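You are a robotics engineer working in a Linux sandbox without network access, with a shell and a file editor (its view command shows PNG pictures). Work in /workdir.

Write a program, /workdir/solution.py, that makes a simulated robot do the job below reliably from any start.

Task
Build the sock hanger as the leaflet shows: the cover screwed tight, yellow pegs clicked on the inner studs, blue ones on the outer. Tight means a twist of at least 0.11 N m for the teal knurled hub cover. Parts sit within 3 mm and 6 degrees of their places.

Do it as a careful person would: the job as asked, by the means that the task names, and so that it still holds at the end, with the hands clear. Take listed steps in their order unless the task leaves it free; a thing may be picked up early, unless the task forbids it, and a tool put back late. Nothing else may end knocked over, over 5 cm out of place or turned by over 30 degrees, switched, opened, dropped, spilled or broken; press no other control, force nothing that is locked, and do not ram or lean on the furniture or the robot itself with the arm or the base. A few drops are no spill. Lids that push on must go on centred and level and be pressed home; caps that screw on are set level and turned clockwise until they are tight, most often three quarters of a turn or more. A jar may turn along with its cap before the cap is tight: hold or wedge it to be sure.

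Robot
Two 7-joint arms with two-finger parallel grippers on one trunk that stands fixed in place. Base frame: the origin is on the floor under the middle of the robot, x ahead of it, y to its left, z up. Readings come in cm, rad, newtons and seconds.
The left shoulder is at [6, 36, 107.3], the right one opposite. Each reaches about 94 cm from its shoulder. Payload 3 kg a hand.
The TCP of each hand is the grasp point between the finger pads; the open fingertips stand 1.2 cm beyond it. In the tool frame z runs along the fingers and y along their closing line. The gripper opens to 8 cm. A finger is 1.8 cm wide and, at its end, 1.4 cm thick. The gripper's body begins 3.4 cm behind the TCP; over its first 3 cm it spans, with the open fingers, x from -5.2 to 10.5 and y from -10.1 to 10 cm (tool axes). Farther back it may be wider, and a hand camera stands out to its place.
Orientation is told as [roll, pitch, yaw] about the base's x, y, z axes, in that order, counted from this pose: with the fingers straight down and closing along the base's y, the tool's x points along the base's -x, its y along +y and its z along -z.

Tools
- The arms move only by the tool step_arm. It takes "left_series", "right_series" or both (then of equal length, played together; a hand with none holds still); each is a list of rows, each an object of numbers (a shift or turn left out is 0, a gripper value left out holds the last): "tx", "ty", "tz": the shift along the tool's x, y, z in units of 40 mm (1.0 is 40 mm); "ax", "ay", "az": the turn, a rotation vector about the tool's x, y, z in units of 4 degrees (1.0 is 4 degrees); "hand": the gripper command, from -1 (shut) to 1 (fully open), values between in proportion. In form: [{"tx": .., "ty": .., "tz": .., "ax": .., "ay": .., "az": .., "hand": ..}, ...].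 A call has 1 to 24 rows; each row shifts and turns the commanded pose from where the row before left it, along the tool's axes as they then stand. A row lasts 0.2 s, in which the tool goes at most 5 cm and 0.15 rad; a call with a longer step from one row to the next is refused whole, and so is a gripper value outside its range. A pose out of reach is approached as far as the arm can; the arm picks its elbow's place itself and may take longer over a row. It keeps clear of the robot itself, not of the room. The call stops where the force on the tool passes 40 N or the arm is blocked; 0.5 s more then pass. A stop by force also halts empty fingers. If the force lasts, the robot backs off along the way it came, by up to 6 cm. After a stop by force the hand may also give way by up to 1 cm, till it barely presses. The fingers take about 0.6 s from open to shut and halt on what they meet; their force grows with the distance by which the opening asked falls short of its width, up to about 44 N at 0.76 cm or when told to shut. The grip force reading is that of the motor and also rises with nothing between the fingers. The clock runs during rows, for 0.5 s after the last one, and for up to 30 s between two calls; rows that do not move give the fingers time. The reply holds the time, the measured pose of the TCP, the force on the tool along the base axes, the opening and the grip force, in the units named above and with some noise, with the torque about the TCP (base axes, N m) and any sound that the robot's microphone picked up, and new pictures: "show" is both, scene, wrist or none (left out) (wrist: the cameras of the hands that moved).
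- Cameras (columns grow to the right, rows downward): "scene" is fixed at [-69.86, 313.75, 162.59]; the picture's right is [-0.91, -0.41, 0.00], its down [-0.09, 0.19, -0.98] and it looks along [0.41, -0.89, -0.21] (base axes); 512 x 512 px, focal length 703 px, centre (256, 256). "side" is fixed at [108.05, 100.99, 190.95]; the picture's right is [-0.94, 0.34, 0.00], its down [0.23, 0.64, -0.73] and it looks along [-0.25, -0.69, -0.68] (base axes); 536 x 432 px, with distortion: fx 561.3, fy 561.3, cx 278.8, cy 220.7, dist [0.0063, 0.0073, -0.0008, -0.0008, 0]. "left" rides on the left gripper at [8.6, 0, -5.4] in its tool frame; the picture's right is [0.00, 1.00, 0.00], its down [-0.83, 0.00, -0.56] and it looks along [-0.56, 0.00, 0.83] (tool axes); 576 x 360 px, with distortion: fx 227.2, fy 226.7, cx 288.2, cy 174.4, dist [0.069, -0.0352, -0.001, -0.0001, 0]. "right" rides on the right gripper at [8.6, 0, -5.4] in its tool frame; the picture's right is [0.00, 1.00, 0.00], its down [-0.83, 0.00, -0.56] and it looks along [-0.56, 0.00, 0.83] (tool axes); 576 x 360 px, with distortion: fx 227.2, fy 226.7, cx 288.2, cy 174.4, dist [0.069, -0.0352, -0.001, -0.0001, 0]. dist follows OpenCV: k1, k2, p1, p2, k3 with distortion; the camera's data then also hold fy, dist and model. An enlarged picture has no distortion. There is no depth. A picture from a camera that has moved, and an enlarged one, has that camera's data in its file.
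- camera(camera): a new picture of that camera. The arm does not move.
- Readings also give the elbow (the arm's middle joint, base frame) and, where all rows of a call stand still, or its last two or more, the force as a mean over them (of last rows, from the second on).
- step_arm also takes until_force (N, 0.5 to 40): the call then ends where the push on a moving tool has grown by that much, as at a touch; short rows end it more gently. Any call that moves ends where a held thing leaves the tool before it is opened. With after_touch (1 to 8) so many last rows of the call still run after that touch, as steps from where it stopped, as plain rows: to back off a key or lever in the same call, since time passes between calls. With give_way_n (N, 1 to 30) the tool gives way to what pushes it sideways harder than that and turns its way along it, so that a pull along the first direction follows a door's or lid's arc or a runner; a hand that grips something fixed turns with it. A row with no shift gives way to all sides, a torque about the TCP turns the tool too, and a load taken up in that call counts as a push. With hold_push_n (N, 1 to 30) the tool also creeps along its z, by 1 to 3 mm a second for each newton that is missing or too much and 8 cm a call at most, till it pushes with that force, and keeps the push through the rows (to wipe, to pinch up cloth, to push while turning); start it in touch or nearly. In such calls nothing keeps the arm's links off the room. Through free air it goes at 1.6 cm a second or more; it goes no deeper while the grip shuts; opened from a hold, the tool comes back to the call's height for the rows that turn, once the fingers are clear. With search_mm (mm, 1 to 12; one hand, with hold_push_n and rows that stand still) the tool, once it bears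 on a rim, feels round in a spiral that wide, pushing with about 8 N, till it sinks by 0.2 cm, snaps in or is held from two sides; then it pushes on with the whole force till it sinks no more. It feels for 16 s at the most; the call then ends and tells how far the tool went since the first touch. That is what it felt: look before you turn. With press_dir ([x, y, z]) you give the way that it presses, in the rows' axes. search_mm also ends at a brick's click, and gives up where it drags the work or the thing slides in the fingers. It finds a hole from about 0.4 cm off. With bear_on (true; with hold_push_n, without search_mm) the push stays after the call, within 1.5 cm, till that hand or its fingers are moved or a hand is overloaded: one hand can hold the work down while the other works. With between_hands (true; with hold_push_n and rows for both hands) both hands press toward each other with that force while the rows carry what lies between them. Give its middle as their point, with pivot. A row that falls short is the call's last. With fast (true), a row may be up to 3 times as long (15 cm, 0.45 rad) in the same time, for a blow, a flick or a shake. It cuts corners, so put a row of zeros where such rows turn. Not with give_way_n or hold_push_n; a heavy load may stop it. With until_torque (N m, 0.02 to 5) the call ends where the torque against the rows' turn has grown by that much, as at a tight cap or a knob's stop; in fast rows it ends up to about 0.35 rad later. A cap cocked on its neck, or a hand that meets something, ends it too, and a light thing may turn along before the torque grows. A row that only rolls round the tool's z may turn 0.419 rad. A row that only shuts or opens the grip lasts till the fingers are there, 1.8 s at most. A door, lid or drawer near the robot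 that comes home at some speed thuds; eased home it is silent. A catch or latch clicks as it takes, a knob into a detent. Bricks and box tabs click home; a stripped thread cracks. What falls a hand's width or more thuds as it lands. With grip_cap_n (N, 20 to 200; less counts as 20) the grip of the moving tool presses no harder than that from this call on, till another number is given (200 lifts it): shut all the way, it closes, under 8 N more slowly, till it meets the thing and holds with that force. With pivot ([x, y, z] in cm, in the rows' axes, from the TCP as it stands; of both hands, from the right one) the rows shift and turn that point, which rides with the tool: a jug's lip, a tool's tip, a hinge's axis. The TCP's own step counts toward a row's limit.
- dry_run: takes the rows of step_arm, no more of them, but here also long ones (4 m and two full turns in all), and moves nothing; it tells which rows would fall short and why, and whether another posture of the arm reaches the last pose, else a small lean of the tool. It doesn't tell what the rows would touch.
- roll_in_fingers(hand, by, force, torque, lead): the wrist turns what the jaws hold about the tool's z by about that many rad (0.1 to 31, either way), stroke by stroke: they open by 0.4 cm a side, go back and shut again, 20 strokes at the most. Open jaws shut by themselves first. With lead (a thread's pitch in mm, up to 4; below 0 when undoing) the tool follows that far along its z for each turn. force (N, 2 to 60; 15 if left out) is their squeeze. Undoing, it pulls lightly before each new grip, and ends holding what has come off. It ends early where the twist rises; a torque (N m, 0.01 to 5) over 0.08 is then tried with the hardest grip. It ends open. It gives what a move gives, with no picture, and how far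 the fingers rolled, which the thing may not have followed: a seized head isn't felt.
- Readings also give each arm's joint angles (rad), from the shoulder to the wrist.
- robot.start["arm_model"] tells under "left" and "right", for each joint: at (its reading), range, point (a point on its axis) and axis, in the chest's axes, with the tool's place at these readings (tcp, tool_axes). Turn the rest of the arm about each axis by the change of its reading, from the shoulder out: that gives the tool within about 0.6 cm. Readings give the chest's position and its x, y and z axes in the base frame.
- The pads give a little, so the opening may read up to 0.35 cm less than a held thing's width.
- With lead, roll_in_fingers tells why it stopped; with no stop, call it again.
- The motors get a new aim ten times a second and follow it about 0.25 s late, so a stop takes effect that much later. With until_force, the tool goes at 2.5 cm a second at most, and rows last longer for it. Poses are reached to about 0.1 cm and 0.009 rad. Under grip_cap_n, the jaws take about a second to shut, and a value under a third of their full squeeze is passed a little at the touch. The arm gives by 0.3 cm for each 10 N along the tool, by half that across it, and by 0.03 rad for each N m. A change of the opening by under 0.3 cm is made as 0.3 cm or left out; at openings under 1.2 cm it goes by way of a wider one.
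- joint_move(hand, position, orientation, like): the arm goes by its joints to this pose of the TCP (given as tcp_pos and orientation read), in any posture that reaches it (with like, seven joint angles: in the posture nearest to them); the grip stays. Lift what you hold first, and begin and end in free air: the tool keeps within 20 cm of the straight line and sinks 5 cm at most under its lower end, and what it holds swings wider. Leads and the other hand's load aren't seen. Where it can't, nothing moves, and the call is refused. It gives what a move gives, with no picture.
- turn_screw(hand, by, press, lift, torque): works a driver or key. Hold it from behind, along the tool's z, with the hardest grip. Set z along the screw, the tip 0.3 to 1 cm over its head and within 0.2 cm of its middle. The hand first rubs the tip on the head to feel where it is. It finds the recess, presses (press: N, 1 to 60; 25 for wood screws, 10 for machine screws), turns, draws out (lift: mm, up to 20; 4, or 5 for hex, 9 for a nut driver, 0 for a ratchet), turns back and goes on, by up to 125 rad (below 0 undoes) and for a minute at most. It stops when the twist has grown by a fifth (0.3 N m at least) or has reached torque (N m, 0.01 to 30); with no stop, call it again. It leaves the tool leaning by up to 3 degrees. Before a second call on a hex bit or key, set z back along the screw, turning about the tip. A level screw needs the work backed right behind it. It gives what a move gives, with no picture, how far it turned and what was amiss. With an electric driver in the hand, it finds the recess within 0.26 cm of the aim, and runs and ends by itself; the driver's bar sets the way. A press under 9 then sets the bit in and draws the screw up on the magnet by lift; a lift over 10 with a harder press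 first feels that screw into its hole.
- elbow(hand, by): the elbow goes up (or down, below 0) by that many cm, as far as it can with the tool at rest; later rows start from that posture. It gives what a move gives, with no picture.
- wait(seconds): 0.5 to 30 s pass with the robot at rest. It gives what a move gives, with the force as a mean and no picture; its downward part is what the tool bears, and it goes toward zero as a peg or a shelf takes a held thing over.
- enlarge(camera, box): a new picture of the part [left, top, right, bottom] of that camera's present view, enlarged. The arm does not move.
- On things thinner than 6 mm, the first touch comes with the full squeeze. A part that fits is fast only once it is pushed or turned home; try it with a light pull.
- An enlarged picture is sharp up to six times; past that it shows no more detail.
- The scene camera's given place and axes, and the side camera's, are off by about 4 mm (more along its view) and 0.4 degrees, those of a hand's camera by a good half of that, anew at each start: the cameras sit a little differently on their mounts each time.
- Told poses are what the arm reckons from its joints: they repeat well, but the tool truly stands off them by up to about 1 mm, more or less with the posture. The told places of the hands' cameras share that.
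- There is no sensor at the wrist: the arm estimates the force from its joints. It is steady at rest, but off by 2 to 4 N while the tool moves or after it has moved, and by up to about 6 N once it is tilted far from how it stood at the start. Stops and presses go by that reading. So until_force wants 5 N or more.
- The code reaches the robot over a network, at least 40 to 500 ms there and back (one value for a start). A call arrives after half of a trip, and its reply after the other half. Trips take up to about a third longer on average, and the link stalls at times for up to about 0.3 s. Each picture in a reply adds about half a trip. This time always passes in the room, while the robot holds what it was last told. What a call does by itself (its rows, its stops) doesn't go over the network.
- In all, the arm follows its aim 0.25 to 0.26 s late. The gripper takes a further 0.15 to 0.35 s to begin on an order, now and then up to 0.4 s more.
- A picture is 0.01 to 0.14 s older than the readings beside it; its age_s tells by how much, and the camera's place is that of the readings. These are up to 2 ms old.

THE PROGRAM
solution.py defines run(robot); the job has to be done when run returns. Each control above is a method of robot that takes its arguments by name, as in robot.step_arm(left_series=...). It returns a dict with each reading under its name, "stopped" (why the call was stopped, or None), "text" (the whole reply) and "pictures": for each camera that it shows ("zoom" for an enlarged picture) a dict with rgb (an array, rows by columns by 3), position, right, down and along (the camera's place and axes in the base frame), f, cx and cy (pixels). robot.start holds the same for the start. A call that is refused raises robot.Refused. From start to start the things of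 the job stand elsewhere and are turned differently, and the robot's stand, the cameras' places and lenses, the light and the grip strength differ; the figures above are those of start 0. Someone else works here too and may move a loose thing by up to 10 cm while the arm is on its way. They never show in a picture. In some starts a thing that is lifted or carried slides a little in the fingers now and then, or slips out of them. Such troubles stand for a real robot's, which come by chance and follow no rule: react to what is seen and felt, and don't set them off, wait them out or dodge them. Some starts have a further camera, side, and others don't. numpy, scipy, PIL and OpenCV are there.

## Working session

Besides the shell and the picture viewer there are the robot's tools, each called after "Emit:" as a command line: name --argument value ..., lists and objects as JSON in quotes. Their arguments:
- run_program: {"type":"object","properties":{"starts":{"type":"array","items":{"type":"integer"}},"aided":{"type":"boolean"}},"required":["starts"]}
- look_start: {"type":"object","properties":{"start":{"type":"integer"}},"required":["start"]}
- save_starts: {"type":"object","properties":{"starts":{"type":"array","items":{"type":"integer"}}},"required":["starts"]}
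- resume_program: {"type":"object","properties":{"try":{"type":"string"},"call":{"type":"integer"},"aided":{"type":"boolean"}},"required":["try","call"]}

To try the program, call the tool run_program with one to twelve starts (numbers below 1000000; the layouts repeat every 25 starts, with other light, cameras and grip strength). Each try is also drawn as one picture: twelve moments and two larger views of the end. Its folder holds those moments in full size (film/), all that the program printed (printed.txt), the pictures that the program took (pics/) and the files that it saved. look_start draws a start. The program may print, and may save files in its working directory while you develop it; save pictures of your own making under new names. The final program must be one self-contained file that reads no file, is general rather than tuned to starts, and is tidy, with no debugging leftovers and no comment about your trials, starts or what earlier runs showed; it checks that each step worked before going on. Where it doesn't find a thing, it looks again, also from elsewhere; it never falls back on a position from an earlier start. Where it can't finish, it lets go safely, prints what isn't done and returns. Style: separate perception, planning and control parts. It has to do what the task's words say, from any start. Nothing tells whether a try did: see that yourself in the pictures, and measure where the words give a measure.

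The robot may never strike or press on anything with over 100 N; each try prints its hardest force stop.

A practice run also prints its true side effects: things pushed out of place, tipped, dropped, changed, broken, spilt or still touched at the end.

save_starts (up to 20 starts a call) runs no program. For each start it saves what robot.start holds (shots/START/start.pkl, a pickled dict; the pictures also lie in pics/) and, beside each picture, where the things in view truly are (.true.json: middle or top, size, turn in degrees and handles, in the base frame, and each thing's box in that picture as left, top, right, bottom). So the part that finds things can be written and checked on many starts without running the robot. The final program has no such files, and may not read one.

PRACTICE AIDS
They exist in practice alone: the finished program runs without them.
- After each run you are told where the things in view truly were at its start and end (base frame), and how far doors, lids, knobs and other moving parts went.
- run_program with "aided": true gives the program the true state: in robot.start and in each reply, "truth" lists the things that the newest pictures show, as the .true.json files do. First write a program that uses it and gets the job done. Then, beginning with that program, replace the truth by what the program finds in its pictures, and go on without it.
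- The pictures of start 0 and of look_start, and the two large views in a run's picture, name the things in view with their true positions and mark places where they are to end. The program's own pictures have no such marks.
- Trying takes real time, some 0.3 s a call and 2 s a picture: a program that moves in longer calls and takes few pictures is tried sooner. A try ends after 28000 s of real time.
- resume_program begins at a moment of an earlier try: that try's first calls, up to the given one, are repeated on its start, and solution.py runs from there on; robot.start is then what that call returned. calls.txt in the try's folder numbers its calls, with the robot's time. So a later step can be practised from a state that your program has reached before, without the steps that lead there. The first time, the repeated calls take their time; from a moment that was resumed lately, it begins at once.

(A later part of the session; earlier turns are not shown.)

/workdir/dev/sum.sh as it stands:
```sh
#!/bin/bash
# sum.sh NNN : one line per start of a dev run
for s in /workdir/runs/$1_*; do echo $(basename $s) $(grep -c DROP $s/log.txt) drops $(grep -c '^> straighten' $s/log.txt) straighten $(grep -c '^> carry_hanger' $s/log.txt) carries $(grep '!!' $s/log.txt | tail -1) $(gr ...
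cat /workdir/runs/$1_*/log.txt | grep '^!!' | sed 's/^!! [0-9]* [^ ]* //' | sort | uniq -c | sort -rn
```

Emit:
run_program --starts '[741,742,743,744,745,746,747,748,749,755]' --aided true

```text
start 741: the program ran to its end; ended at 1713 s after 883 calls; force stops 0; side effects: none; picture: runs/035_start741/film.png
truly, at the start (base frame, cm): teal hanger hub middle [75.5, -3.4, 75.3], turned -101.0 degrees; white hanger arm middle [58.8, 16.9, 75.1], turned -61.0 degrees; white hanger arm middle [65.2, 33.5, 75.1], turned -75.0 degrees; white hanger arm middle [70.4, 31.1, 75.1], turned -89.0 degrees; white hanger arm middle [75.3, 33.1, 75.1], turned -76.0 degrees; white hanger arm middle [89.9, 22.2, 75.1], turned -78.0 degrees; white hanger arm middle [81.7, 22.2, 75.1], turned -98.0 degrees; teal knurled hub cover middle [60.3, -20.2, 75.0], turned -61.0 degrees; yellow hanger peg middle [74.5, -24.9, 78.0], turned -103.0 degrees; yellow hanger peg middle [76.5, -40.7, 78.0], turned -103.0 degrees; yellow hanger peg middle [72.3, -34.6, 78.0], turned -103.0 degrees; yellow hanger peg middle [78.8, -30.9, 78.0], turned -103.0 degrees; yellow hanger peg middle [84.1, -32.2, 78.0], turned -103.0 degrees; yellow hanger peg middle [83.0, -37.0, 78.0], turned -103.0 degrees; blue hanger peg middle [73.4, -29.7, 78.0], turned -103.0 degrees; blue hanger peg middle [71.2, -39.5, 78.0], turned -103.0 degrees
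truly, at the end (base frame, cm): teal hanger hub middle [71.5, 2.0, 75.3], turned -92.0 degrees; white hanger arm middle [59.3, 6.8, 75.1], turned 148.0 degrees; white hanger arm middle [59.0, -2.2, 75.1], turned -151.0 degrees; white hanger arm middle [66.7, -6.9, 75.1], turned -91.0 degrees; white hanger arm middle [74.9, 6.4, 75.1], turned 29.0 degrees; white hanger arm middle [67.1, 11.1, 75.1], turned 89.0 degrees; white hanger arm middle [74.6, -2.7, 75.1], turned -31.0 degrees; teal knurled hub cover middle [66.9, 2.1, 76.4], turned 82.0 degrees; yellow hanger peg middle [66.7, -6.7, 78.6], turned -92.0 degrees; yellow hanger peg middle [59.4, 6.7, 78.6], turned -31.0 degrees; yellow hanger peg middle [74.4, -2.5, 78.6], turned -32.0 degrees; yellow hanger peg middle [74.7, 6.3, 78.6], turned -152.0 degrees; yellow hanger peg middle [59.2, -2.1, 78.6], turned 29.0 degrees; yellow hanger peg middle [67.1, 10.9, 78.6], turned -93.0 degrees; blue hanger peg middle [66.6, -12.5, 78.6], turned 89.0 degrees; blue hanger peg middle [67.2, 16.6, 78.6], turned 90.0 degrees

start 742: the program ran to its end; ended at 3070 s after 1260 calls; force stops 0; side effects: none; picture: runs/035_start742/film.png
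truly, at the start (base frame, cm): teal hanger hub middle [75.6, -1.5, 75.3], turned -79.0 degrees; white hanger arm middle [57.8, 31.4, 75.1], turned -88.0 degrees; white hanger arm middle [64.2, 28.9, 75.1], turned -79.0 degrees; white hanger arm middle [70.0, 26.9, 75.1], turned -77.0 degrees; white hanger arm middle [77.1, 29.9, 75.1], turned -95.0 degrees; white hanger arm middle [89.3, 25.1, 75.1], turned -85.0 degrees; white hanger arm middle [81.7, 27.4, 75.1], turned -92.0 degrees; teal knurled hub cover middle [57.7, -24.4, 75.0], turned -90.0 degrees; yellow hanger peg middle [74.3, -13.6, 78.0], turned -100.0 degrees; yellow hanger peg middle [77.2, -29.3, 78.0], turned -100.0 degrees; yellow hanger peg middle [72.6, -23.5, 78.0], turned -100.0 degrees; yellow hanger peg middle [78.9, -19.4, 78.0], turned -100.0 degrees; yellow hanger peg middle [84.3, -20.4, 78.0], turned -100.0 degrees; yellow hanger peg middle [83.5, -25.3, 78.0], turned -100.0 degrees; blue hanger peg middle [73.5, -18.5, 78.0], turned -100.0 degrees; blue hanger peg middle [71.8, -28.4, 78.0], turned -100.0 degrees
truly, at the end (base frame, cm): teal hanger hub middle [71.1, 11.1, 75.3], turned -27.0 degrees; white hanger arm middle [61.5, 2.2, 75.1], turned -147.0 degrees; white hanger arm middle [69.5, -1.9, 75.1], turned -86.0 degrees; white hanger arm middle [77.0, 2.9, 75.1], turned -27.0 degrees; white hanger arm middle [76.6, 11.8, 75.1], turned 32.0 degrees; white hanger arm middle [61.1, 11.2, 75.1], turned 153.0 degrees; white hanger arm middle [68.6, 16.1, 75.1], turned 93.0 degrees; teal knurled hub cover middle [69.0, 7.1, 76.4], turned 101.0 degrees; yellow hanger peg middle [76.9, 3.0, 78.6], turned -28.0 degrees; yellow hanger peg middle [61.6, 2.3, 78.6], turned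 32.0 degrees; yellow hanger peg middle [76.5, 11.8, 78.6], turned 57.0 degrees; yellow hanger peg middle [69.5, -1.7, 78.6], turned -86.0 degrees; yellow hanger peg middle [61.2, 11.1, 78.6], turned -28.0 degrees; yellow hanger peg middle [68.6, 15.9, 78.6], turned 93.0 degrees; blue hanger peg middle [56.1, 13.7, 78.6], turned 152.0 degrees; blue hanger peg middle [68.3, 21.7, 78.6], turned 93.0 degrees

start 743: the program ran to its end; ended at 3343 s after 1396 calls; force stops 0; side effects: none; picture: runs/035_start743/film.png
truly, at the start (base frame, cm): teal hanger hub middle [81.4, -0.3, 75.3], turned -89.0 degrees; white hanger arm middle [55.0, 22.6, 75.1], turned -87.0 degrees; white hanger arm middle [60.9, 29.4, 75.1], turned -95.0 degrees; white hanger arm middle [71.8, 18.0, 75.1], turned -94.0 degrees; white hanger arm middle [72.7, 33.5, 75.1], turned -86.0 degrees; white hanger arm middle [80.3, 26.9, 75.1], turned -96.0 degrees; white hanger arm middle [87.0, 33.7, 75.1], turned -74.0 degrees; teal knurled hub cover middle [60.9, -16.5, 75.0], turned -83.0 degrees; yellow hanger peg middle [74.1, -11.4, 78.0], turned -104.0 degrees; yellow hanger peg middle [75.9, -27.2, 78.0], turned -104.0 degrees; yellow hanger peg middle [71.8, -21.1, 78.0], turned -104.0 degrees; yellow hanger peg middle [78.3, -17.5, 78.0], turned -104.0 degrees; yellow hanger peg middle [83.6, -18.8, 78.0], turned -104.0 degrees; yellow hanger peg middle [82.4, -23.7, 78.0], turned -104.0 degrees; blue hanger peg middle [72.9, -16.2, 78.0], turned -104.0 degrees; blue hanger peg middle [70.6, -25.9, 78.0], turned -104.0 degrees
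truly, at the end (base frame, cm): teal hanger hub middle [62.7, 13.1, 75.3], turned 29.0 degrees; white hanger arm middle [72.7, 4.5, 75.1], turned -30.0 degrees; white hanger arm middle [65.1, 18.1, 75.1], turned 89.0 degrees; white hanger arm middle [72.8, 13.6, 75.1], turned 30.0 degrees; white hanger arm middle [64.9, 0.1, 75.1], turned -90.0 degrees; white hanger arm middle [57.2, 13.7, 75.1], turned 150.0 degrees; white hanger arm middle [57.1, 4.6, 75.1], turned -149.0 degrees; teal knurled hub cover middle [65.0, 9.1, 76.4], turned 149.0 degrees; yellow hanger peg middle [72.6, 13.5, 78.6], turned 29.0 degrees; yellow hanger peg middle [64.9, 0.3, 78.6], turned 88.0 degrees; yellow hanger peg middle [65.1, 17.9, 78.6], turned 44.0 degrees; yellow hanger peg middle [57.3, 4.7, 78.6], turned 30.0 degrees; yellow hanger peg middle [57.3, 13.6, 78.6], turned 150.0 degrees; yellow hanger peg middle [72.6, 4.6, 78.6], turned 149.0 degrees; blue hanger peg middle [77.6, 16.4, 78.6], turned 30.0 degrees; blue hanger peg middle [65.1, 23.7, 78.6], turned 89.0 degrees

start 744: the program ran to its end; ended at 1607 s after 945 calls; force stops 0; side effects: none; picture: runs/035_start744/film.png
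truly, at the start (base frame, cm): teal hanger hub middle [77.4, -6.5, 75.3], turned -67.0 degrees; white hanger arm middle [59.1, 17.9, 75.1], turned -71.0 degrees; white hanger arm middle [64.8, 27.0, 75.1], turned -85.0 degrees; white hanger arm middle [69.6, 22.3, 75.1], turned -91.0 degrees; white hanger arm middle [75.7, 25.3, 75.1], turned -78.0 degrees; white hanger arm middle [81.4, 28.8, 75.1], turned -86.0 degrees; white hanger arm middle [86.5, 26.7, 75.1], turned -91.0 degrees; teal knurled hub cover middle [64.5, -33.2, 75.0], turned -76.0 degrees; yellow hanger peg middle [73.7, -25.4, 78.0], turned -90.0 degrees; yellow hanger peg middle [79.2, -40.5, 78.0], turned -90.0 degrees; yellow hanger peg middle [73.7, -35.4, 78.0], turned -90.0 degrees; yellow hanger peg middle [79.2, -30.5, 78.0], turned -90.0 degrees; yellow hanger peg middle [84.7, -30.5, 78.0], turned -90.0 degrees; yellow hanger peg middle [84.7, -35.5, 78.0], turned -90.0 degrees; blue hanger peg middle [73.7, -30.4, 78.0], turned -90.0 degrees; blue hanger peg middle [73.7, -40.4, 78.0], turned -90.0 degrees
truly, at the end (base frame, cm): teal hanger hub middle [69.1, 6.0, 75.3], turned -28.0 degrees; white hanger arm middle [67.3, -7.1, 75.1], turned -87.0 degrees; white hanger arm middle [74.9, -2.3, 75.1], turned -27.0 degrees; white hanger arm middle [59.3, -3.0, 75.1], turned -148.0 degrees; white hanger arm middle [74.6, 6.7, 75.1], turned 32.0 degrees; white hanger arm middle [58.9, 6.0, 75.1], turned 153.0 degrees; white hanger arm middle [66.6, 10.9, 75.1], turned 92.0 degrees; teal knurled hub cover middle [67.0, 1.9, 76.4], turned 106.0 degrees; yellow hanger peg middle [67.3, -6.9, 78.6], turned -88.0 degrees; yellow hanger peg middle [74.7, -2.2, 78.6], turned -27.0 degrees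; yellow hanger peg middle [66.6, 10.7, 78.6], turned -88.0 degrees; yellow hanger peg middle [59.1, 5.9, 78.6], turned -28.0 degrees; yellow hanger peg middle [59.5, -2.9, 78.6], turned -147.0 degrees; yellow hanger peg middle [74.4, 6.6, 78.6], turned 31.0 degrees; blue hanger peg middle [79.9, -4.7, 78.6], turned 153.0 degrees; blue hanger peg middle [67.6, -12.7, 78.6], turned -87.0 degrees

start 745: the program ran to its end; ended at 1843 s after 844 calls; force stops 0; side effects: none; picture: runs/035_start745/film.png
truly, at the start (base frame, cm): teal hanger hub middle [74.2, 6.5, 75.3], turned -94.0 degrees; white hanger arm middle [59.6, 16.2, 75.1], turned -84.0 degrees; white hanger arm middle [63.2, 33.4, 75.1], turned -92.0 degrees; white hanger arm middle [69.0, 26.0, 75.1], turned -113.0 degrees; white hanger arm middle [76.6, 22.9, 75.1], turned -93.0 degrees; white hanger arm middle [82.4, 29.3, 75.1], turned -90.0 degrees; white hanger arm middle [91.1, 26.9, 75.1], turned -64.0 degrees; teal knurled hub cover middle [59.6, -28.3, 75.0], turned -105.0 degrees; yellow hanger peg middle [73.7, -13.2, 78.0], turned -99.0 degrees; yellow hanger peg middle [76.9, -28.8, 78.0], turned -99.0 degrees; yellow hanger peg middle [72.2, -23.1, 78.0], turned -99.0 degrees; yellow hanger peg middle [78.4, -18.9, 78.0], turned -99.0 degrees; yellow hanger peg middle [83.8, -19.8, 78.0], turned -99.0 degrees; yellow hanger peg middle [83.1, -24.7, 78.0], turned -99.0 degrees; blue hanger peg middle [73.0, -18.1, 78.0], turned -99.0 degrees; blue hanger peg middle [71.4, -28.0, 78.0], turned -99.0 degrees
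truly, at the end (base frame, cm): teal hanger hub middle [62.4, 6.9, 75.3], turned 91.0 degrees; white hanger arm middle [66.9, 16.0, 75.1], turned 91.0 degrees; white hanger arm middle [59.3, 2.4, 75.1], turned -149.0 degrees; white hanger arm middle [74.7, 11.7, 75.1], turned 31.0 degrees; white hanger arm middle [59.2, 11.3, 75.1], turned 152.0 degrees; white hanger arm middle [75.0, 2.7, 75.1], turned -29.0 degrees; white hanger arm middle [67.2, -1.9, 75.1], turned -88.0 degrees; teal knurled hub cover middle [67.0, 7.0, 76.4], turned -153.0 degrees; yellow hanger peg middle [66.9, 15.8, 78.6], turned 91.0 degrees; yellow hanger peg middle [59.5, 2.5, 78.6], turned -149.0 degrees; yellow hanger peg middle [74.8, 2.8, 78.6], turned 152.0 degrees; yellow hanger peg middle [59.3, 11.2, 78.6], turned 152.0 degrees; yellow hanger peg middle [74.6, 11.6, 78.6], turned 30.0 degrees; yellow hanger peg middle [67.2, -1.8, 78.6], turned 92.0 degrees; blue hanger peg middle [54.2, 13.9, 78.6], turned 152.0 degrees; blue hanger peg middle [54.5, -0.6, 78.6], turned -149.0 degrees

start 746: the program ran to its end; ended at 1559 s after 763 calls; force stops 0; side effects: none; picture: runs/035_start746/film.png
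truly, at the start (base frame, cm): teal hanger hub middle [69.7, 5.2, 75.3], turned -71.0 degrees; white hanger arm middle [60.8, 24.1, 75.1], turned -99.0 degrees; white hanger arm middle [65.6, 26.2, 75.1], turned -89.0 degrees; white hanger arm middle [69.1, 30.3, 75.1], turned -91.0 degrees; white hanger arm middle [75.3, 23.3, 75.1], turned -100.0 degrees; white hanger arm middle [82.3, 25.9, 75.1], turned -89.0 degrees; white hanger arm middle [87.3, 30.6, 75.1], turned -102.0 degrees; teal knurled hub cover middle [63.3, -19.6, 75.0], turned -104.0 degrees; yellow hanger peg middle [74.5, -12.5, 78.0], turned -89.0 degrees; yellow hanger peg middle [80.3, -27.4, 78.0], turned -89.0 degrees; yellow hanger peg middle [74.7, -22.5, 78.0], turned -89.0 degrees; yellow hanger peg middle [80.1, -17.4, 78.0], turned -89.0 degrees; yellow hanger peg middle [85.6, -17.3, 78.0], turned -89.0 degrees; yellow hanger peg middle [85.7, -22.3, 78.0], turned -89.0 degrees; blue hanger peg middle [74.6, -17.5, 78.0], turned -89.0 degrees; blue hanger peg middle [74.8, -27.5, 78.0], turned -89.0 degrees
truly, at the end (base frame, cm): teal hanger hub middle [62.7, 7.8, 75.3], turned 92.0 degrees; white hanger arm middle [74.9, 12.7, 75.1], turned 32.0 degrees; white hanger arm middle [59.6, 3.2, 75.1], turned -147.0 degrees; white hanger arm middle [59.3, 12.2, 75.1], turned 152.0 degrees; white hanger arm middle [66.9, 16.9, 75.1], turned 92.0 degrees; white hanger arm middle [75.3, 3.8, 75.1], turned -27.0 degrees; white hanger arm middle [67.5, -1.1, 75.1], turned -88.0 degrees; teal knurled hub cover middle [67.2, 8.0, 76.4], turned -152.0 degrees; yellow hanger peg middle [66.9, 16.8, 78.6], turned 92.0 degrees; yellow hanger peg middle [75.1, 3.9, 78.6], turned 153.0 degrees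; yellow hanger peg middle [59.5, 12.1, 78.6], turned 154.0 degrees; yellow hanger peg middle [67.5, -0.9, 78.6], turned 92.0 degrees; yellow hanger peg middle [59.8, 3.3, 78.6], turned -147.0 degrees; yellow hanger peg middle [74.7, 12.6, 78.6], turned -148.0 degrees; blue hanger peg middle [54.4, 14.8, 78.6], turned 152.0 degrees; blue hanger peg middle [55.0, 0.1, 78.6], turned -147.0 degrees

start 747: the program ran to its end; ended at 1389 s after 805 calls; force stops 0; side effects: none; picture: runs/035_start747/film.png
truly, at the start (base frame, cm): teal hanger hub middle [75.9, 6.5, 75.3], turned -79.0 degrees; white hanger arm middle [58.5, 29.6, 75.1], turned -98.0 degrees; white hanger arm middle [65.7, 32.0, 75.1], turned -93.0 degrees; white hanger arm middle [71.4, 27.6, 75.1], turned -89.0 degrees; white hanger arm middle [76.9, 23.9, 75.1], turned -91.0 degrees; white hanger arm middle [81.6, 31.8, 75.1], turned -97.0 degrees; white hanger arm middle [87.0, 29.7, 75.1], turned -96.0 degrees; teal knurled hub cover middle [60.1, -22.9, 75.0], turned -124.0 degrees; yellow hanger peg middle [72.4, -11.3, 78.0], turned -89.0 degrees; yellow hanger peg middle [78.2, -26.2, 78.0], turned -89.0 degrees; yellow hanger peg middle [72.6, -21.3, 78.0], turned -89.0 degrees; yellow hanger peg middle [78.0, -16.2, 78.0], turned -89.0 degrees; yellow hanger peg middle [83.5, -16.1, 78.0], turned -89.0 degrees; yellow hanger peg middle [83.6, -21.1, 78.0], turned -89.0 degrees; blue hanger peg middle [72.5, -16.3, 78.0], turned -89.0 degrees; blue hanger peg middle [72.7, -26.3, 78.0], turned -89.0 degrees
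truly, at the end (base frame, cm): teal hanger hub middle [62.2, 8.6, 75.3], turned 95.0 degrees; white hanger arm middle [59.6, 3.8, 75.1], turned -144.0 degrees; white hanger arm middle [58.7, 12.8, 75.1], turned 155.0 degrees; white hanger arm middle [74.2, 14.0, 75.1], turned 34.0 degrees; white hanger arm middle [66.1, 17.9, 75.1], turned 94.0 degrees; white hanger arm middle [75.0, 5.2, 75.1], turned -24.0 degrees; white hanger arm middle [67.6, 0.0, 75.1], turned -85.0 degrees; teal knurled hub cover middle [66.8, 9.0, 76.4], turned -155.0 degrees; yellow hanger peg middle [66.1, 17.7, 78.6], turned 92.0 degrees; yellow hanger peg middle [74.8, 5.3, 78.6], turned 155.0 degrees; yellow hanger peg middle [58.9, 12.7, 78.6], turned 155.0 degrees; yellow hanger peg middle [67.5, 0.2, 78.6], turned 95.0 degrees; yellow hanger peg middle [59.7, 3.9, 78.6], turned -144.0 degrees; yellow hanger peg middle [74.1, 13.9, 78.6], turned -148.0 degrees; blue hanger peg middle [78.9, 17.2, 78.6], turned 34.0 degrees; blue hanger peg middle [55.0, 0.5, 78.6], turned -144.0 degrees

start 748: the program ran to its end; ended at 1841 s after 1009 calls; force stops 0; side effects: none; picture: runs/035_start748/film.png
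truly, at the start (base frame, cm): teal hanger hub middle [82.8, 0.5, 75.3], turned -87.0 degrees; white hanger arm middle [56.6, 27.4, 75.1], turned -84.0 degrees; white hanger arm middle [63.1, 25.0, 75.1], turned -80.0 degrees; white hanger arm middle [69.1, 23.8, 75.1], turned -104.0 degrees; white hanger arm middle [76.4, 31.1, 75.1], turned -101.0 degrees; white hanger arm middle [89.0, 22.1, 75.1], turned -95.0 degrees; white hanger arm middle [83.3, 25.2, 75.1], turned -96.0 degrees; teal knurled hub cover middle [62.7, -24.3, 75.0], turned -64.0 degrees; yellow hanger peg middle [72.6, -12.3, 78.0], turned -84.0 degrees; yellow hanger peg middle [79.7, -26.6, 78.0], turned -84.0 degrees; yellow hanger peg middle [73.7, -22.2, 78.0], turned -84.0 degrees; yellow hanger peg middle [78.6, -16.6, 78.0], turned -84.0 degrees; yellow hanger peg middle [84.1, -16.0, 78.0], turned -84.0 degrees; yellow hanger peg middle [84.6, -21.0, 78.0], turned -84.0 degrees; blue hanger peg middle [73.1, -17.2, 78.0], turned -84.0 degrees; blue hanger peg middle [74.2, -27.2, 78.0], turned -84.0 degrees
truly, at the end (base frame, cm): teal hanger hub middle [65.5, 4.2, 75.3], turned 148.0 degrees; white hanger arm middle [60.0, 3.9, 75.1], turned -152.0 degrees; white hanger arm middle [68.4, 17.1, 75.1], turned 87.0 degrees; white hanger arm middle [60.4, 12.8, 75.1], turned 148.0 degrees; white hanger arm middle [67.6, -0.9, 75.1], turned -92.0 degrees; white hanger arm middle [75.4, 3.2, 75.1], turned -33.0 degrees; white hanger arm middle [75.9, 12.2, 75.1], turned 28.0 degrees; teal knurled hub cover middle [67.9, 8.1, 76.4], turned -110.0 degrees; yellow hanger peg middle [60.5, 12.7, 78.6], turned 147.0 degrees; yellow hanger peg middle [60.2, 4.0, 78.6], turned -152.0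 degrees; yellow hanger peg middle [75.7, 12.1, 78.6], turned -154.0 degrees; yellow hanger peg middle [68.3, 16.9, 78.6], turned -92.0 degrees; yellow hanger peg middle [67.6, -0.7, 78.6], turned -90.0 degrees; yellow hanger peg middle [75.3, 3.3, 78.6], turned -34.0 degrees; blue hanger peg middle [55.6, 15.8, 78.6], turned -31.0 degrees; blue hanger peg middle [80.1, 0.1, 78.6], turned -34.0 degrees

start 749: the program ran to its end; ended at 1601 s after 828 calls; force stops 0; side effects: none; picture: runs/035_start749/film.png
truly, at the start (base frame, cm): teal hanger hub middle [76.1, 5.4, 75.3], turned -120.0 degrees; white hanger arm middle [56.7, 22.5, 75.1], turned -95.0 degrees; white hanger arm middle [63.7, 30.1, 75.1], turned -87.0 degrees; white hanger arm middle [69.8, 25.0, 75.1], turned -103.0 degrees; white hanger arm middle [75.2, 30.4, 75.1], turned -88.0 degrees; white hanger arm middle [89.3, 30.6, 75.1], turned -95.0 degrees; white hanger arm middle [82.1, 35.0, 75.1], turned -92.0 degrees; teal knurled hub cover middle [63.5, -15.0, 75.0], turned -89.0 degrees; yellow hanger peg middle [72.4, -19.5, 78.0], turned -69.0 degrees; yellow hanger peg middle [83.0, -31.5, 78.0], turned -69.0 degrees; yellow hanger peg middle [76.1, -28.8, 78.0], turned -69.0 degrees; yellow hanger peg middle [79.4, -22.2, 78.0], turned -69.0 degrees; yellow hanger peg middle [84.5, -20.1, 78.0], turned -69.0 degrees; yellow hanger peg middle [86.3, -24.8, 78.0], turned -69.0 degrees; blue hanger peg middle [74.2, -24.2, 78.0], turned -69.0 degrees; blue hanger peg middle [77.9, -33.5, 78.0], turned -69.0 degrees
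truly, at the end (base frame, cm): teal hanger hub middle [71.2, 10.0, 75.3], turned -29.0 degrees; white hanger arm middle [69.2, -3.0, 75.1], turned -89.0 degrees; white hanger arm middle [76.8, 10.7, 75.1], turned 31.0 degrees; white hanger arm middle [76.9, 1.7, 75.1], turned -28.0 degrees; white hanger arm middle [68.8, 15.1, 75.1], turned 92.0 degrees; white hanger arm middle [61.2, 10.4, 75.1], turned 151.0 degrees; white hanger arm middle [61.3, 1.3, 75.1], turned -149.0 degrees; teal knurled hub cover middle [69.0, 6.0, 76.4], turned 85.0 degrees; yellow hanger peg middle [61.4, 1.4, 78.6], turned 30.0 degrees; yellow hanger peg middle [76.7, 1.8, 78.6], turned -29.0 degrees; yellow hanger peg middle [76.6, 10.5, 78.6], turned 31.0 degrees; yellow hanger peg middle [69.2, -2.8, 78.6], turned 92.0 degrees; yellow hanger peg middle [61.4, 10.3, 78.6], turned -29.0 degrees; yellow hanger peg middle [68.8, 14.9, 78.6], turned 92.0 degrees; blue hanger peg middle [81.6, 13.6, 78.6], turned 31.0 degrees; blue hanger peg middle [56.5, -1.5, 78.6], turned -149.0 degrees

start 755: the program ran to its end; ended at 1447 s after 807 calls; force stops 0; side effects: none; picture: runs/035_start755/film.png
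truly, at the start (base frame, cm): teal hanger hub middle [79.1, -0.5, 75.3], turned -82.0 degrees; white hanger arm middle [57.6, 32.6, 75.1], turned -86.0 degrees; white hanger arm middle [64.0, 24.4, 75.1], turned -83.0 degrees; white hanger arm middle [71.6, 22.8, 75.1], turned -94.0 degrees; white hanger arm middle [76.5, 29.7, 75.1], turned -93.0 degrees; white hanger arm middle [90.4, 23.6, 75.1], turned -92.0 degrees; white hanger arm middle [83.0, 30.3, 75.1], turned -89.0 degrees; teal knurled hub cover middle [60.5, -30.1, 75.0], turned -82.0 degrees; yellow hanger peg middle [70.7, -19.7, 78.0], turned -51.0 degrees; yellow hanger peg middle [84.4, -27.9, 78.0], turned -51.0 degrees; yellow hanger peg middle [77.0, -27.5, 78.0], turned -51.0 degrees; yellow hanger peg middle [78.2, -20.1, 78.0], turned -51.0 degrees; yellow hanger peg middle [82.4, -16.7, 78.0], turned -51.0 degrees; yellow hanger peg middle [85.6, -20.6, 78.0], turned -51.0 degrees; blue hanger peg middle [73.9, -23.6, 78.0], turned -51.0 degrees; blue hanger peg middle [80.1, -31.4, 78.0], turned -51.0 degrees
truly, at the end (base frame, cm): teal hanger hub middle [64.7, 0.8, 75.3], turned 151.0 degrees; white hanger arm middle [67.2, -4.2, 75.1], turned -88.0 degrees; white hanger arm middle [66.7, 13.8, 75.1], turned 91.0 degrees; white hanger arm middle [59.1, 9.1, 75.1], turned 152.0 degrees; white hanger arm middle [59.3, 0.1, 75.1], turned -148.0 degrees; white hanger arm middle [74.8, 0.5, 75.1], turned -28.0 degrees; white hanger arm middle [74.6, 9.5, 75.1], turned 32.0 degrees; teal knurled hub cover middle [66.9, 4.8, 76.4], turned -67.0 degrees; yellow hanger peg middle [59.5, 0.2, 78.6], turned -149.0 degrees; yellow hanger peg middle [67.2, -3.9, 78.6], turned -88.0 degrees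; yellow hanger peg middle [59.2, 9.1, 78.6], turned 152.0 degrees; yellow hanger peg middle [74.4, 9.4, 78.6], turned -147.0 degrees; yellow hanger peg middle [74.6, 0.6, 78.6], turned 152.0 degrees; yellow hanger peg middle [66.7, 13.6, 78.6], turned -88.0 degrees; blue hanger peg middle [67.4, -9.8, 78.6], turned -89.0 degrees; blue hanger peg middle [79.4, 12.5, 78.6], turned 32.0 degrees
```

```bash
cd /workdir; dev/sum.sh 035; for s in runs/035_*; do echo $s $(grep TWIST $s/log.txt | tr '\n' ';'); done; for s in 742 743; do echo ==== $s; awk '/^> inspect/{f=1} f' runs/035_start$s/log.txt | grep -v '^    [0-9]' | grep -v TRUTH | head -70 | cut -c1-190; done
```

```text
035_start741 0 drops 6 straighten 8 carries !! 883 1713.0 The sock hanger is built. skews [-0.2 0.6 0.7 -0.2 -0.3 0.1]
035_start742 0 drops 6 straighten 6 carries !! 1260 3069.2 Not done: the last check. skews [-0.7 0.2 0.1 0. 1. 0.3]
035_start743 0 drops 7 straighten 8 carries !! 1396 3343.1 Not done: the last check. skews [ 0. 0.5 0.9 -0. -0. 0.7]
035_start744 0 drops 3 straighten 7 carries !! 945 1606.4 The sock hanger is built. skews [-0.3 -0. 0.4 0.1 -0.1 0. ]
035_start745 0 drops 8 straighten 6 carries !! 844 1843.1 The sock hanger is built. skews [ 0.8 0.2 0.3 0.5 0.4 -0.1]
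035_start746 0 drops 7 straighten 6 carries !! 763 1559.1 The sock hanger is built. skews [-0. 0.5 -0.6 0.7 -0.6 0. ]
035_start747 0 drops 7 straighten 7 carries !! 805 1388.6 The sock hanger is built. skews [ 0.1 1. -0.1 0.8 -0.3 -0.4]
035_start748 0 drops 12 straighten 12 carries !! 1009 1840.7 The sock hanger is built. skews [ 0.3 -0.1 -1.1 0.2 -0.3 0.5]
035_start749 0 drops 8 straighten 9 carries !! 828 1601.2 The sock hanger is built. skews [-0.1 0.9 -0.2 -0.1 0.4 0.2]
035_start755 0 drops 7 straighten 5 carries !! 807 1446.4 The sock hanger is built. skews [0.4 0.4 0.3 0.7 0.3 0. ]
      8 The sock hanger is built.
      5 Looking the table over again: the arm part is not in the jaws.
      2 Not done: the last check.
      2 Looking the table over again: the yellow part is not in the jaws.
      2 Looking the table over again: no arm part is to be seen.
      1 Looking the table over again: the yellow part has shifted in the jaws.
      1 Looking the table over again: the hub part is not where it was.
      1 Looking the table over again: the hub part is not in the jaws.
      1 Looking the table over again: the cover part is not where it was.
      1 Looking the table over again: the blue part is not where it was.
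      1 Looking the table over again: the blue part cannot be brought to its place.
      1 Looking the table over again: the arm part is not where it was.
runs/035_start741 TWIST 365 yellow 0 -8; TWIST 401 yellow 1 -8; TWIST 564 blue 2 -25;
runs/035_start742 TWIST 227 yellow 5 -25; TWIST 247 yellow 3 -5; TWIST 297 yellow 0 25;
runs/035_start743 TWIST 286 yellow 0 -45; TWIST 407 blue 5 -70; TWIST 483 blue 4 88;
runs/035_start744 TWIST 802 blue 2 5;
runs/035_start745 TWIST 557 blue 1 70;
runs/035_start746 TWIST 421 blue 1 45;
runs/035_start747 TWIST 337 yellow 5 -8; TWIST 495 blue 4 -25; TWIST 531 blue 2 8;
runs/035_start748 TWIST 258 yellow 3 -5; TWIST 293 yellow 5 -70; TWIST 408 yellow 1 88;
runs/035_start749 TWIST 226 yellow 3 -25; TWIST 292 yellow 5 45;
runs/035_start755 TWIST 259 yellow 3 45; TWIST 357 yellow 1 5; TWIST 386 yellow 4 8;
==== 742
> inspect 501 t=None
  COVER 503 s=0.81 [68.82  7.14 75.4 ] h 1.362
  HOOK 0.94
  HANGER 503 hub [68.82  7.14 74.04  2.22] skews [3.7 1.4 3.3 1.9 3.4 1.5] s [0.9  0.9  0.79 0.78 0.89 0.91]
> straighten 503 t=None 
  COVER 505 s=0.81 [68.83  7.11 75.5 ] h 1.46
  FIT 510 rest peg s=0.93 n=202 at=[75.53 20.11 75.4  64.09] d=[ 0.01 -0.18 -0.04 -0.07 -0.36  0.42]
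  SEAT 510 blue [ 0.01 -0.18 -0.04 -0.07 -0.36  0.42]
> inspect 516 t=1051.2
  COVER 520 s=0.80 [68.88  7.16 75.42] h 1.381
  HOOK 0.95
  HANGER 520 hub [68.88  7.16 74.04  2.12] skews [3.7 0.3 3.3 1.7 3.4 1.5] s [0.86 0.88 0.77 0.76 0.91 0.92]
> straighten 520 t=None 
  COVER 522 s=0.69 [68.8   7.21 75.39] h 1.354
  FIT 527 rest peg s=0.99 n=219 at=[ 60.53  19.07  75.47 126.21] d=[-0.05  0.08  0.03  0.33 -0.75  0.81]
  SEAT 527 blue [-0.05  0.08  0.03  0.33 -0.75  0.81]
> inspect 533 t=1089.6
  COVER 537 s=0.86 [68.82  7.14 75.41] h 1.365
  HOOK 0.95
  HANGER 537 hub [68.82  7.14 74.04  2.02] skews [3.8 0.6 0.2 2.  3.6 1.6] s [0.87 0.84 0.81 0.88 0.88 0.91]
> straighten 537 t=None 
  COVER 541 s=0.85 [68.92  7.06 75.48] h 1.444
  FIT 546 rest peg s=1.00 n=198 at=[  62.68   -6.17   75.41 -114.83] d=[ 0.06  0.09 -0.03  0.46 -0.1  -0.48]
  SEAT 546 blue [ 0.06  0.09 -0.03  0.46 -0.1  -0.48]
> inspect 552 t=1133.8
  COVER 556 s=0.79 [68.85  7.17 75.4 ] h 1.357
  HOOK 0.95
  HANGER 556 hub [68.85  7.17 74.04  1.92] skews [3.8 0.7 0.8 2.2 0.9 1.7] s [0.87 0.9  0.88 0.81 0.9  0.95]
> straighten 556 t=None 
  COVER 561 s=0.88 [68.91  7.08 75.53] h 1.488
  FIT 566 rest peg s=0.95 n=202 at=[ 76.98  -5.15  75.4  -55.76] d=[ 0.16  0.03 -0.04  0.45  0.3   0.57]
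  SEAT 566 blue [ 0.16  0.03 -0.04  0.45  0.3   0.57]
> inspect 572 t=1183.3
  COVER 576 s=0.84 [68.81  7.1  75.42] h 1.383
  HOOK 0.95
  HANGER 576 hub [68.81  7.1  74.04  1.92] skews [3.9 0.6 0.3 2.  0.9 0.5] s [0.87 0.89 0.87 0.73 0.9  0.85]
> turn_sideways 576 t=None 
> carry_hanger 576 t=None 
> take 576 t=None 
  COVER 580 s=0.79 [68.88  7.04 75.49] h 1.454
  TOOK hub left spoke None grip [ 0.    0.    3.6  -2.09  0.13  3.08] tool [-2.06  0.13] goal [69.    7.   74.04 86.92] up 1.0 cost 0.57
> put_down 582 t=1210.6 left 
  COVER 587 s=0.85 [69.    7.06 75.51] h 1.473
> inspect 587 t=None
  COVER 591 s=0.88 [68.91  7.15 75.39] h 1.355
  HOOK 0.93
  HANGER 591 hub [68.91  7.15 74.04 87.22] skews [3.9 0.3 0.3 1.7 0.8 0.6] s [0.89 0.87 0.91 0.84 0.89 0.91]
> straighten 591 t=None 
  COVER 593 s=0.80 [68.93  7.13 75.46] h 1.424
  FIT 598 rest peg s=0.99 n=196 at=[68.97 21.68 75.41 92.09] d=[-0.06 -0.12 -0.03 -0.03 -0.08  1.01]
  SEAT 598 blue [-0.06 -0.12 -0.03 -0.03 -0.08  1.01]
> inspect 604 t=1263.6
  COVER 608 s=0.83 [68.86  7.07 75.39] h 1.352
  HOOK 0.92
  HANGER 608 hub [68.86  7.07 74.04 87.22] skews [-0.5  0.5  0.4  1.9  1.   0.7] s [0.58 0.87 0.91 0.9  0.9  0.89]
> straighten 608 t=None 
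  COVER 612 s=0.90 [68.95  7.01 75.49] h 1.456
  FIT 617 rest peg s=1.00 n=217 at=[ 68.56  -7.57  75.47 -91.53] d=[ 0.05  0.02  0.03  0.01  0.89 -0.65]
  SEAT 617 blue [ 0.05  0.02  0.03  0.01  0.89 -0.65]
> inspect 623 t=1311.1
  COVER 627 s=0.80 [68.86  7.08 75.4 ] h 1.357
  HOOK 0.93
  HANGER 627 hub [68.86  7.08 74.04 87.12] skews [-0.5  0.4  0.5  0.3  1.3  0.6] s [0.89 0.9  0.91 0.88 0.91 0.89]
> turn_sideways 627 t=None 
> carry_hanger 627 t=None 
> take 627 t=None 
  COVER 631 s=0.84 [68.93  7.01 75.5 ] h 1.461
  TOOK hub left spoke None grip [0.   0.   3.6  3.14 0.13 3.08] tool [-1.62  0.13] goal [69.    7.   74.04 32.12] up 1.0 cost 0.27
> put_down 633 t=1338.3 left 
  COVER 638 s=0.77 [68.99  6.93 75.46] h 1.424
==== 743
> inspect 517 t=None
  COVER 519 s=0.86 [64.92  8.9  75.28] h 1.376
  HOOK 0.89
  HANGER 519 hub [ 64.92   8.9   73.9  136.15] skews [3.5 0.4 3.2 3.5 3.8 0.5] s [0.91 0.9  0.86 0.92 0.94 0.92]
> straighten 519 t=None 
  COVER 523 s=0.88 [65.02  8.89 75.38] h 1.481
  FIT 528 rest peg s=0.96 n=222 at=[  62.11   -5.42   75.35 -101.18] d=[-0.    0.06  0.04 -0.84  0.67 -0.55]
  SEAT 528 blue [-0.    0.06  0.04 -0.84  0.67 -0.55]
> inspect 534 t=1084.1
  COVER 538 s=0.84 [64.96  8.89 75.3 ] h 1.398
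  HOOK 0.89
  HANGER 538 hub [ 64.96   8.89  73.9  136.05] skews [ 3.6  0.5 -0.5  3.5  3.8  0.8] s [0.85 0.93 0.75 0.9  0.91 0.92]
> turn_sideways 538 t=None 
> carry_hanger 538 t=None 
> take 538 t=None 
  COVER 542 s=0.84 [65.05  8.87 75.35] h 1.451
  TOOK hub left spoke None grip [0.   0.   3.6  2.09 0.13 3.08] tool [-1.82  0.13] goal [65.    9.   73.92 91.05] up 1.0 cost 2.22
> put_down 544 t=1111.5 left 
  COVER 549 s=0.71 [64.97  9.08 75.38] h 1.462
> inspect 549 t=None
  COVER 553 s=0.85 [64.86  9.12 75.29] h 1.375
  HOOK 0.92
  HANGER 553 hub [64.86  9.12 73.92 90.75] skews [ 4.   0.8 -0.1  3.8  3.9  0.8] s [0.68 0.9  0.88 0.9  0.89 0.89]
> straighten 553 t=None 
  COVER 555 s=0.78 [64.82  9.13 75.34] h 1.423
  FIT 560 rest peg s=0.97 n=198 at=[63.99 23.7  75.32 95.5 ] d=[ 0.01 -0.12  0.   -0.21  0.25  0.77]
  SEAT 560 blue [ 0.01 -0.12  0.   -0.21  0.25  0.77]
> inspect 566 t=1158.4
  COVER 570 s=0.86 [64.92  9.1  75.29] h 1.371
  HOOK 0.92
  HANGER 570 hub [64.92  9.1  73.92 91.05] skews [-0.   0.7 -0.7  2.8  3.3  0.6] s [0.68 0.91 0.93 0.85 0.83 0.9 ]
> straighten 570 t=None 
  COVER 574 s=0.85 [64.98  9.05 75.37] h 1.454
  FIT 579 rest peg s=0.99 n=196 at=[ 65.83  -5.49  75.29 -86.9 ] d=[ 0.02  0.06 -0.02  0.19  0.18 -0.8 ]
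  SEAT 579 blue [ 0.02  0.06 -0.02  0.19  0.18 -0.8 ]
> inspect 585 t=1204.8
  COVER 589 s=0.81 [64.87  9.14 75.28] h 1.366
  HOOK 0.87
  HANGER 589 hub [64.87  9.14 73.92 91.05] skews [-0.2  0.8 -0.2 -0.4  3.2  0.5] s [0.87 0.89 0.93 0.88 0.91 0.9 ]
> turn_sideways 589 t=None 
> carry_hanger 589 t=None 
> take 589 t=None 
  COVER 594 s=0.85 [64.94  9.12 75.36] h 1.445
  TOOK hub left spoke None grip [0.   0.   3.6  3.14 0.13 3.08] tool [-1.55  0.13] goal [65.    9.   73.92 26.05] up 1.0 cost 0.4
> put_down 596 t=1233.3 left 
  COVER 601 s=0.71 [65.07  8.93 75.4 ] h 1.481
> inspect 601 t=None
  COVER 605 s=0.88 [64.97  8.98 75.29] h 1.376
  HOOK 0.95
  HANGER 605 hub [64.97  8.98 73.92 26.05] skews [-0.2  1.1 -0.3 -0.2  2.9  0.2] s [0.92 0.93 0.92 0.92 0.82 0.87]
> straighten 605 t=None 
  COVER 607 s=0.81 [64.89  9.   75.34] h 1.427
  FIT 612 rest peg s=0.99 n=205 at=[65.88 23.55 75.31 86.88] d=[-0.   -0.12 -0.   -0.21 -0.15 -0.24]
  SEAT 612 blue [-0.   -0.12 -0.   -0.21 -0.15 -0.24]
> inspect 618 t=1281.4
  COVER 622 s=0.87 [64.93  8.94 75.29] h 1.379
  HOOK 0.95
  HANGER 622 hub [64.93  8.94 73.92 25.15] skews [0.1 0.9 0.2 0.7 3.3 0.5] s [0.85 0.9  0.92 0.91 0.85 0.86]
> straighten 622 t=None 
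  COVER 626 s=0.83 [65.02  8.9  75.37] h 1.457
  FIT 631 rest peg s=0.36 n=200 at=[ 64.37  -5.63  75.32 -91.69] d=[-0.02  0.01  0.01 -0.19 -0.17 -0.15]
  FIT 631 rest peg s=0.83 n=500 at=[  64.35   -5.63   75.33 -179.21] d=[  0.    -0.02   0.02  -0.41  -0.32 -12.68]
  FIT 631 rest peg s=0.37 n=434 at=[  64.33   -6.06   75.31 -152.04] d=[ 0.23  0.34 -0.01  4.49  0.66 -0.54]
  FIT 631 rest peg s=0.30 n=395 at=[  64.14   -5.51   75.33 -136.07] d=[ 0.07 -0.26  0.01  8.52  0.41  0.44]
  FIT 631 rest peg s=0.41 n=358 at=[  64.32   -5.56   75.31 -121.96] d=[-0.05 -0.08 -0.01 -3.56  0.61 -0.41]
  FIT 631 rest peg s=0.43 n=330 at=[  64.57   -5.92   75.26 -103.47] d=[ 0.21  0.27 -0.06  0.46  0.37  3.07]
  FIT 631 rest peg s=0.36 n=200 at=[ 64.37  -5.63  75.32 -91.69] d=[-0.02  0.01  0.01 -0.19 -0.17 -0.15]
  FIT 631 rest peg s=0.40 n=338 at=[ 64.38  -5.65  75.31 -74.8 ] d=[ 0.    0.01 -0.01  0.35  0.25  1.74]
  FIT 631 rest peg s=0.47 n=358 at=[ 64.37  -5.63  75.33 -62.47] d=[-0.01  0.02  0.01  0.55 -0.56 -0.93]
  FIT 631 rest peg s=0.38 n=387 at=[ 64.39  -5.42  75.29 -45.96] d=[-0.15  0.17 -0.02  3.82  0.09  0.58]
```

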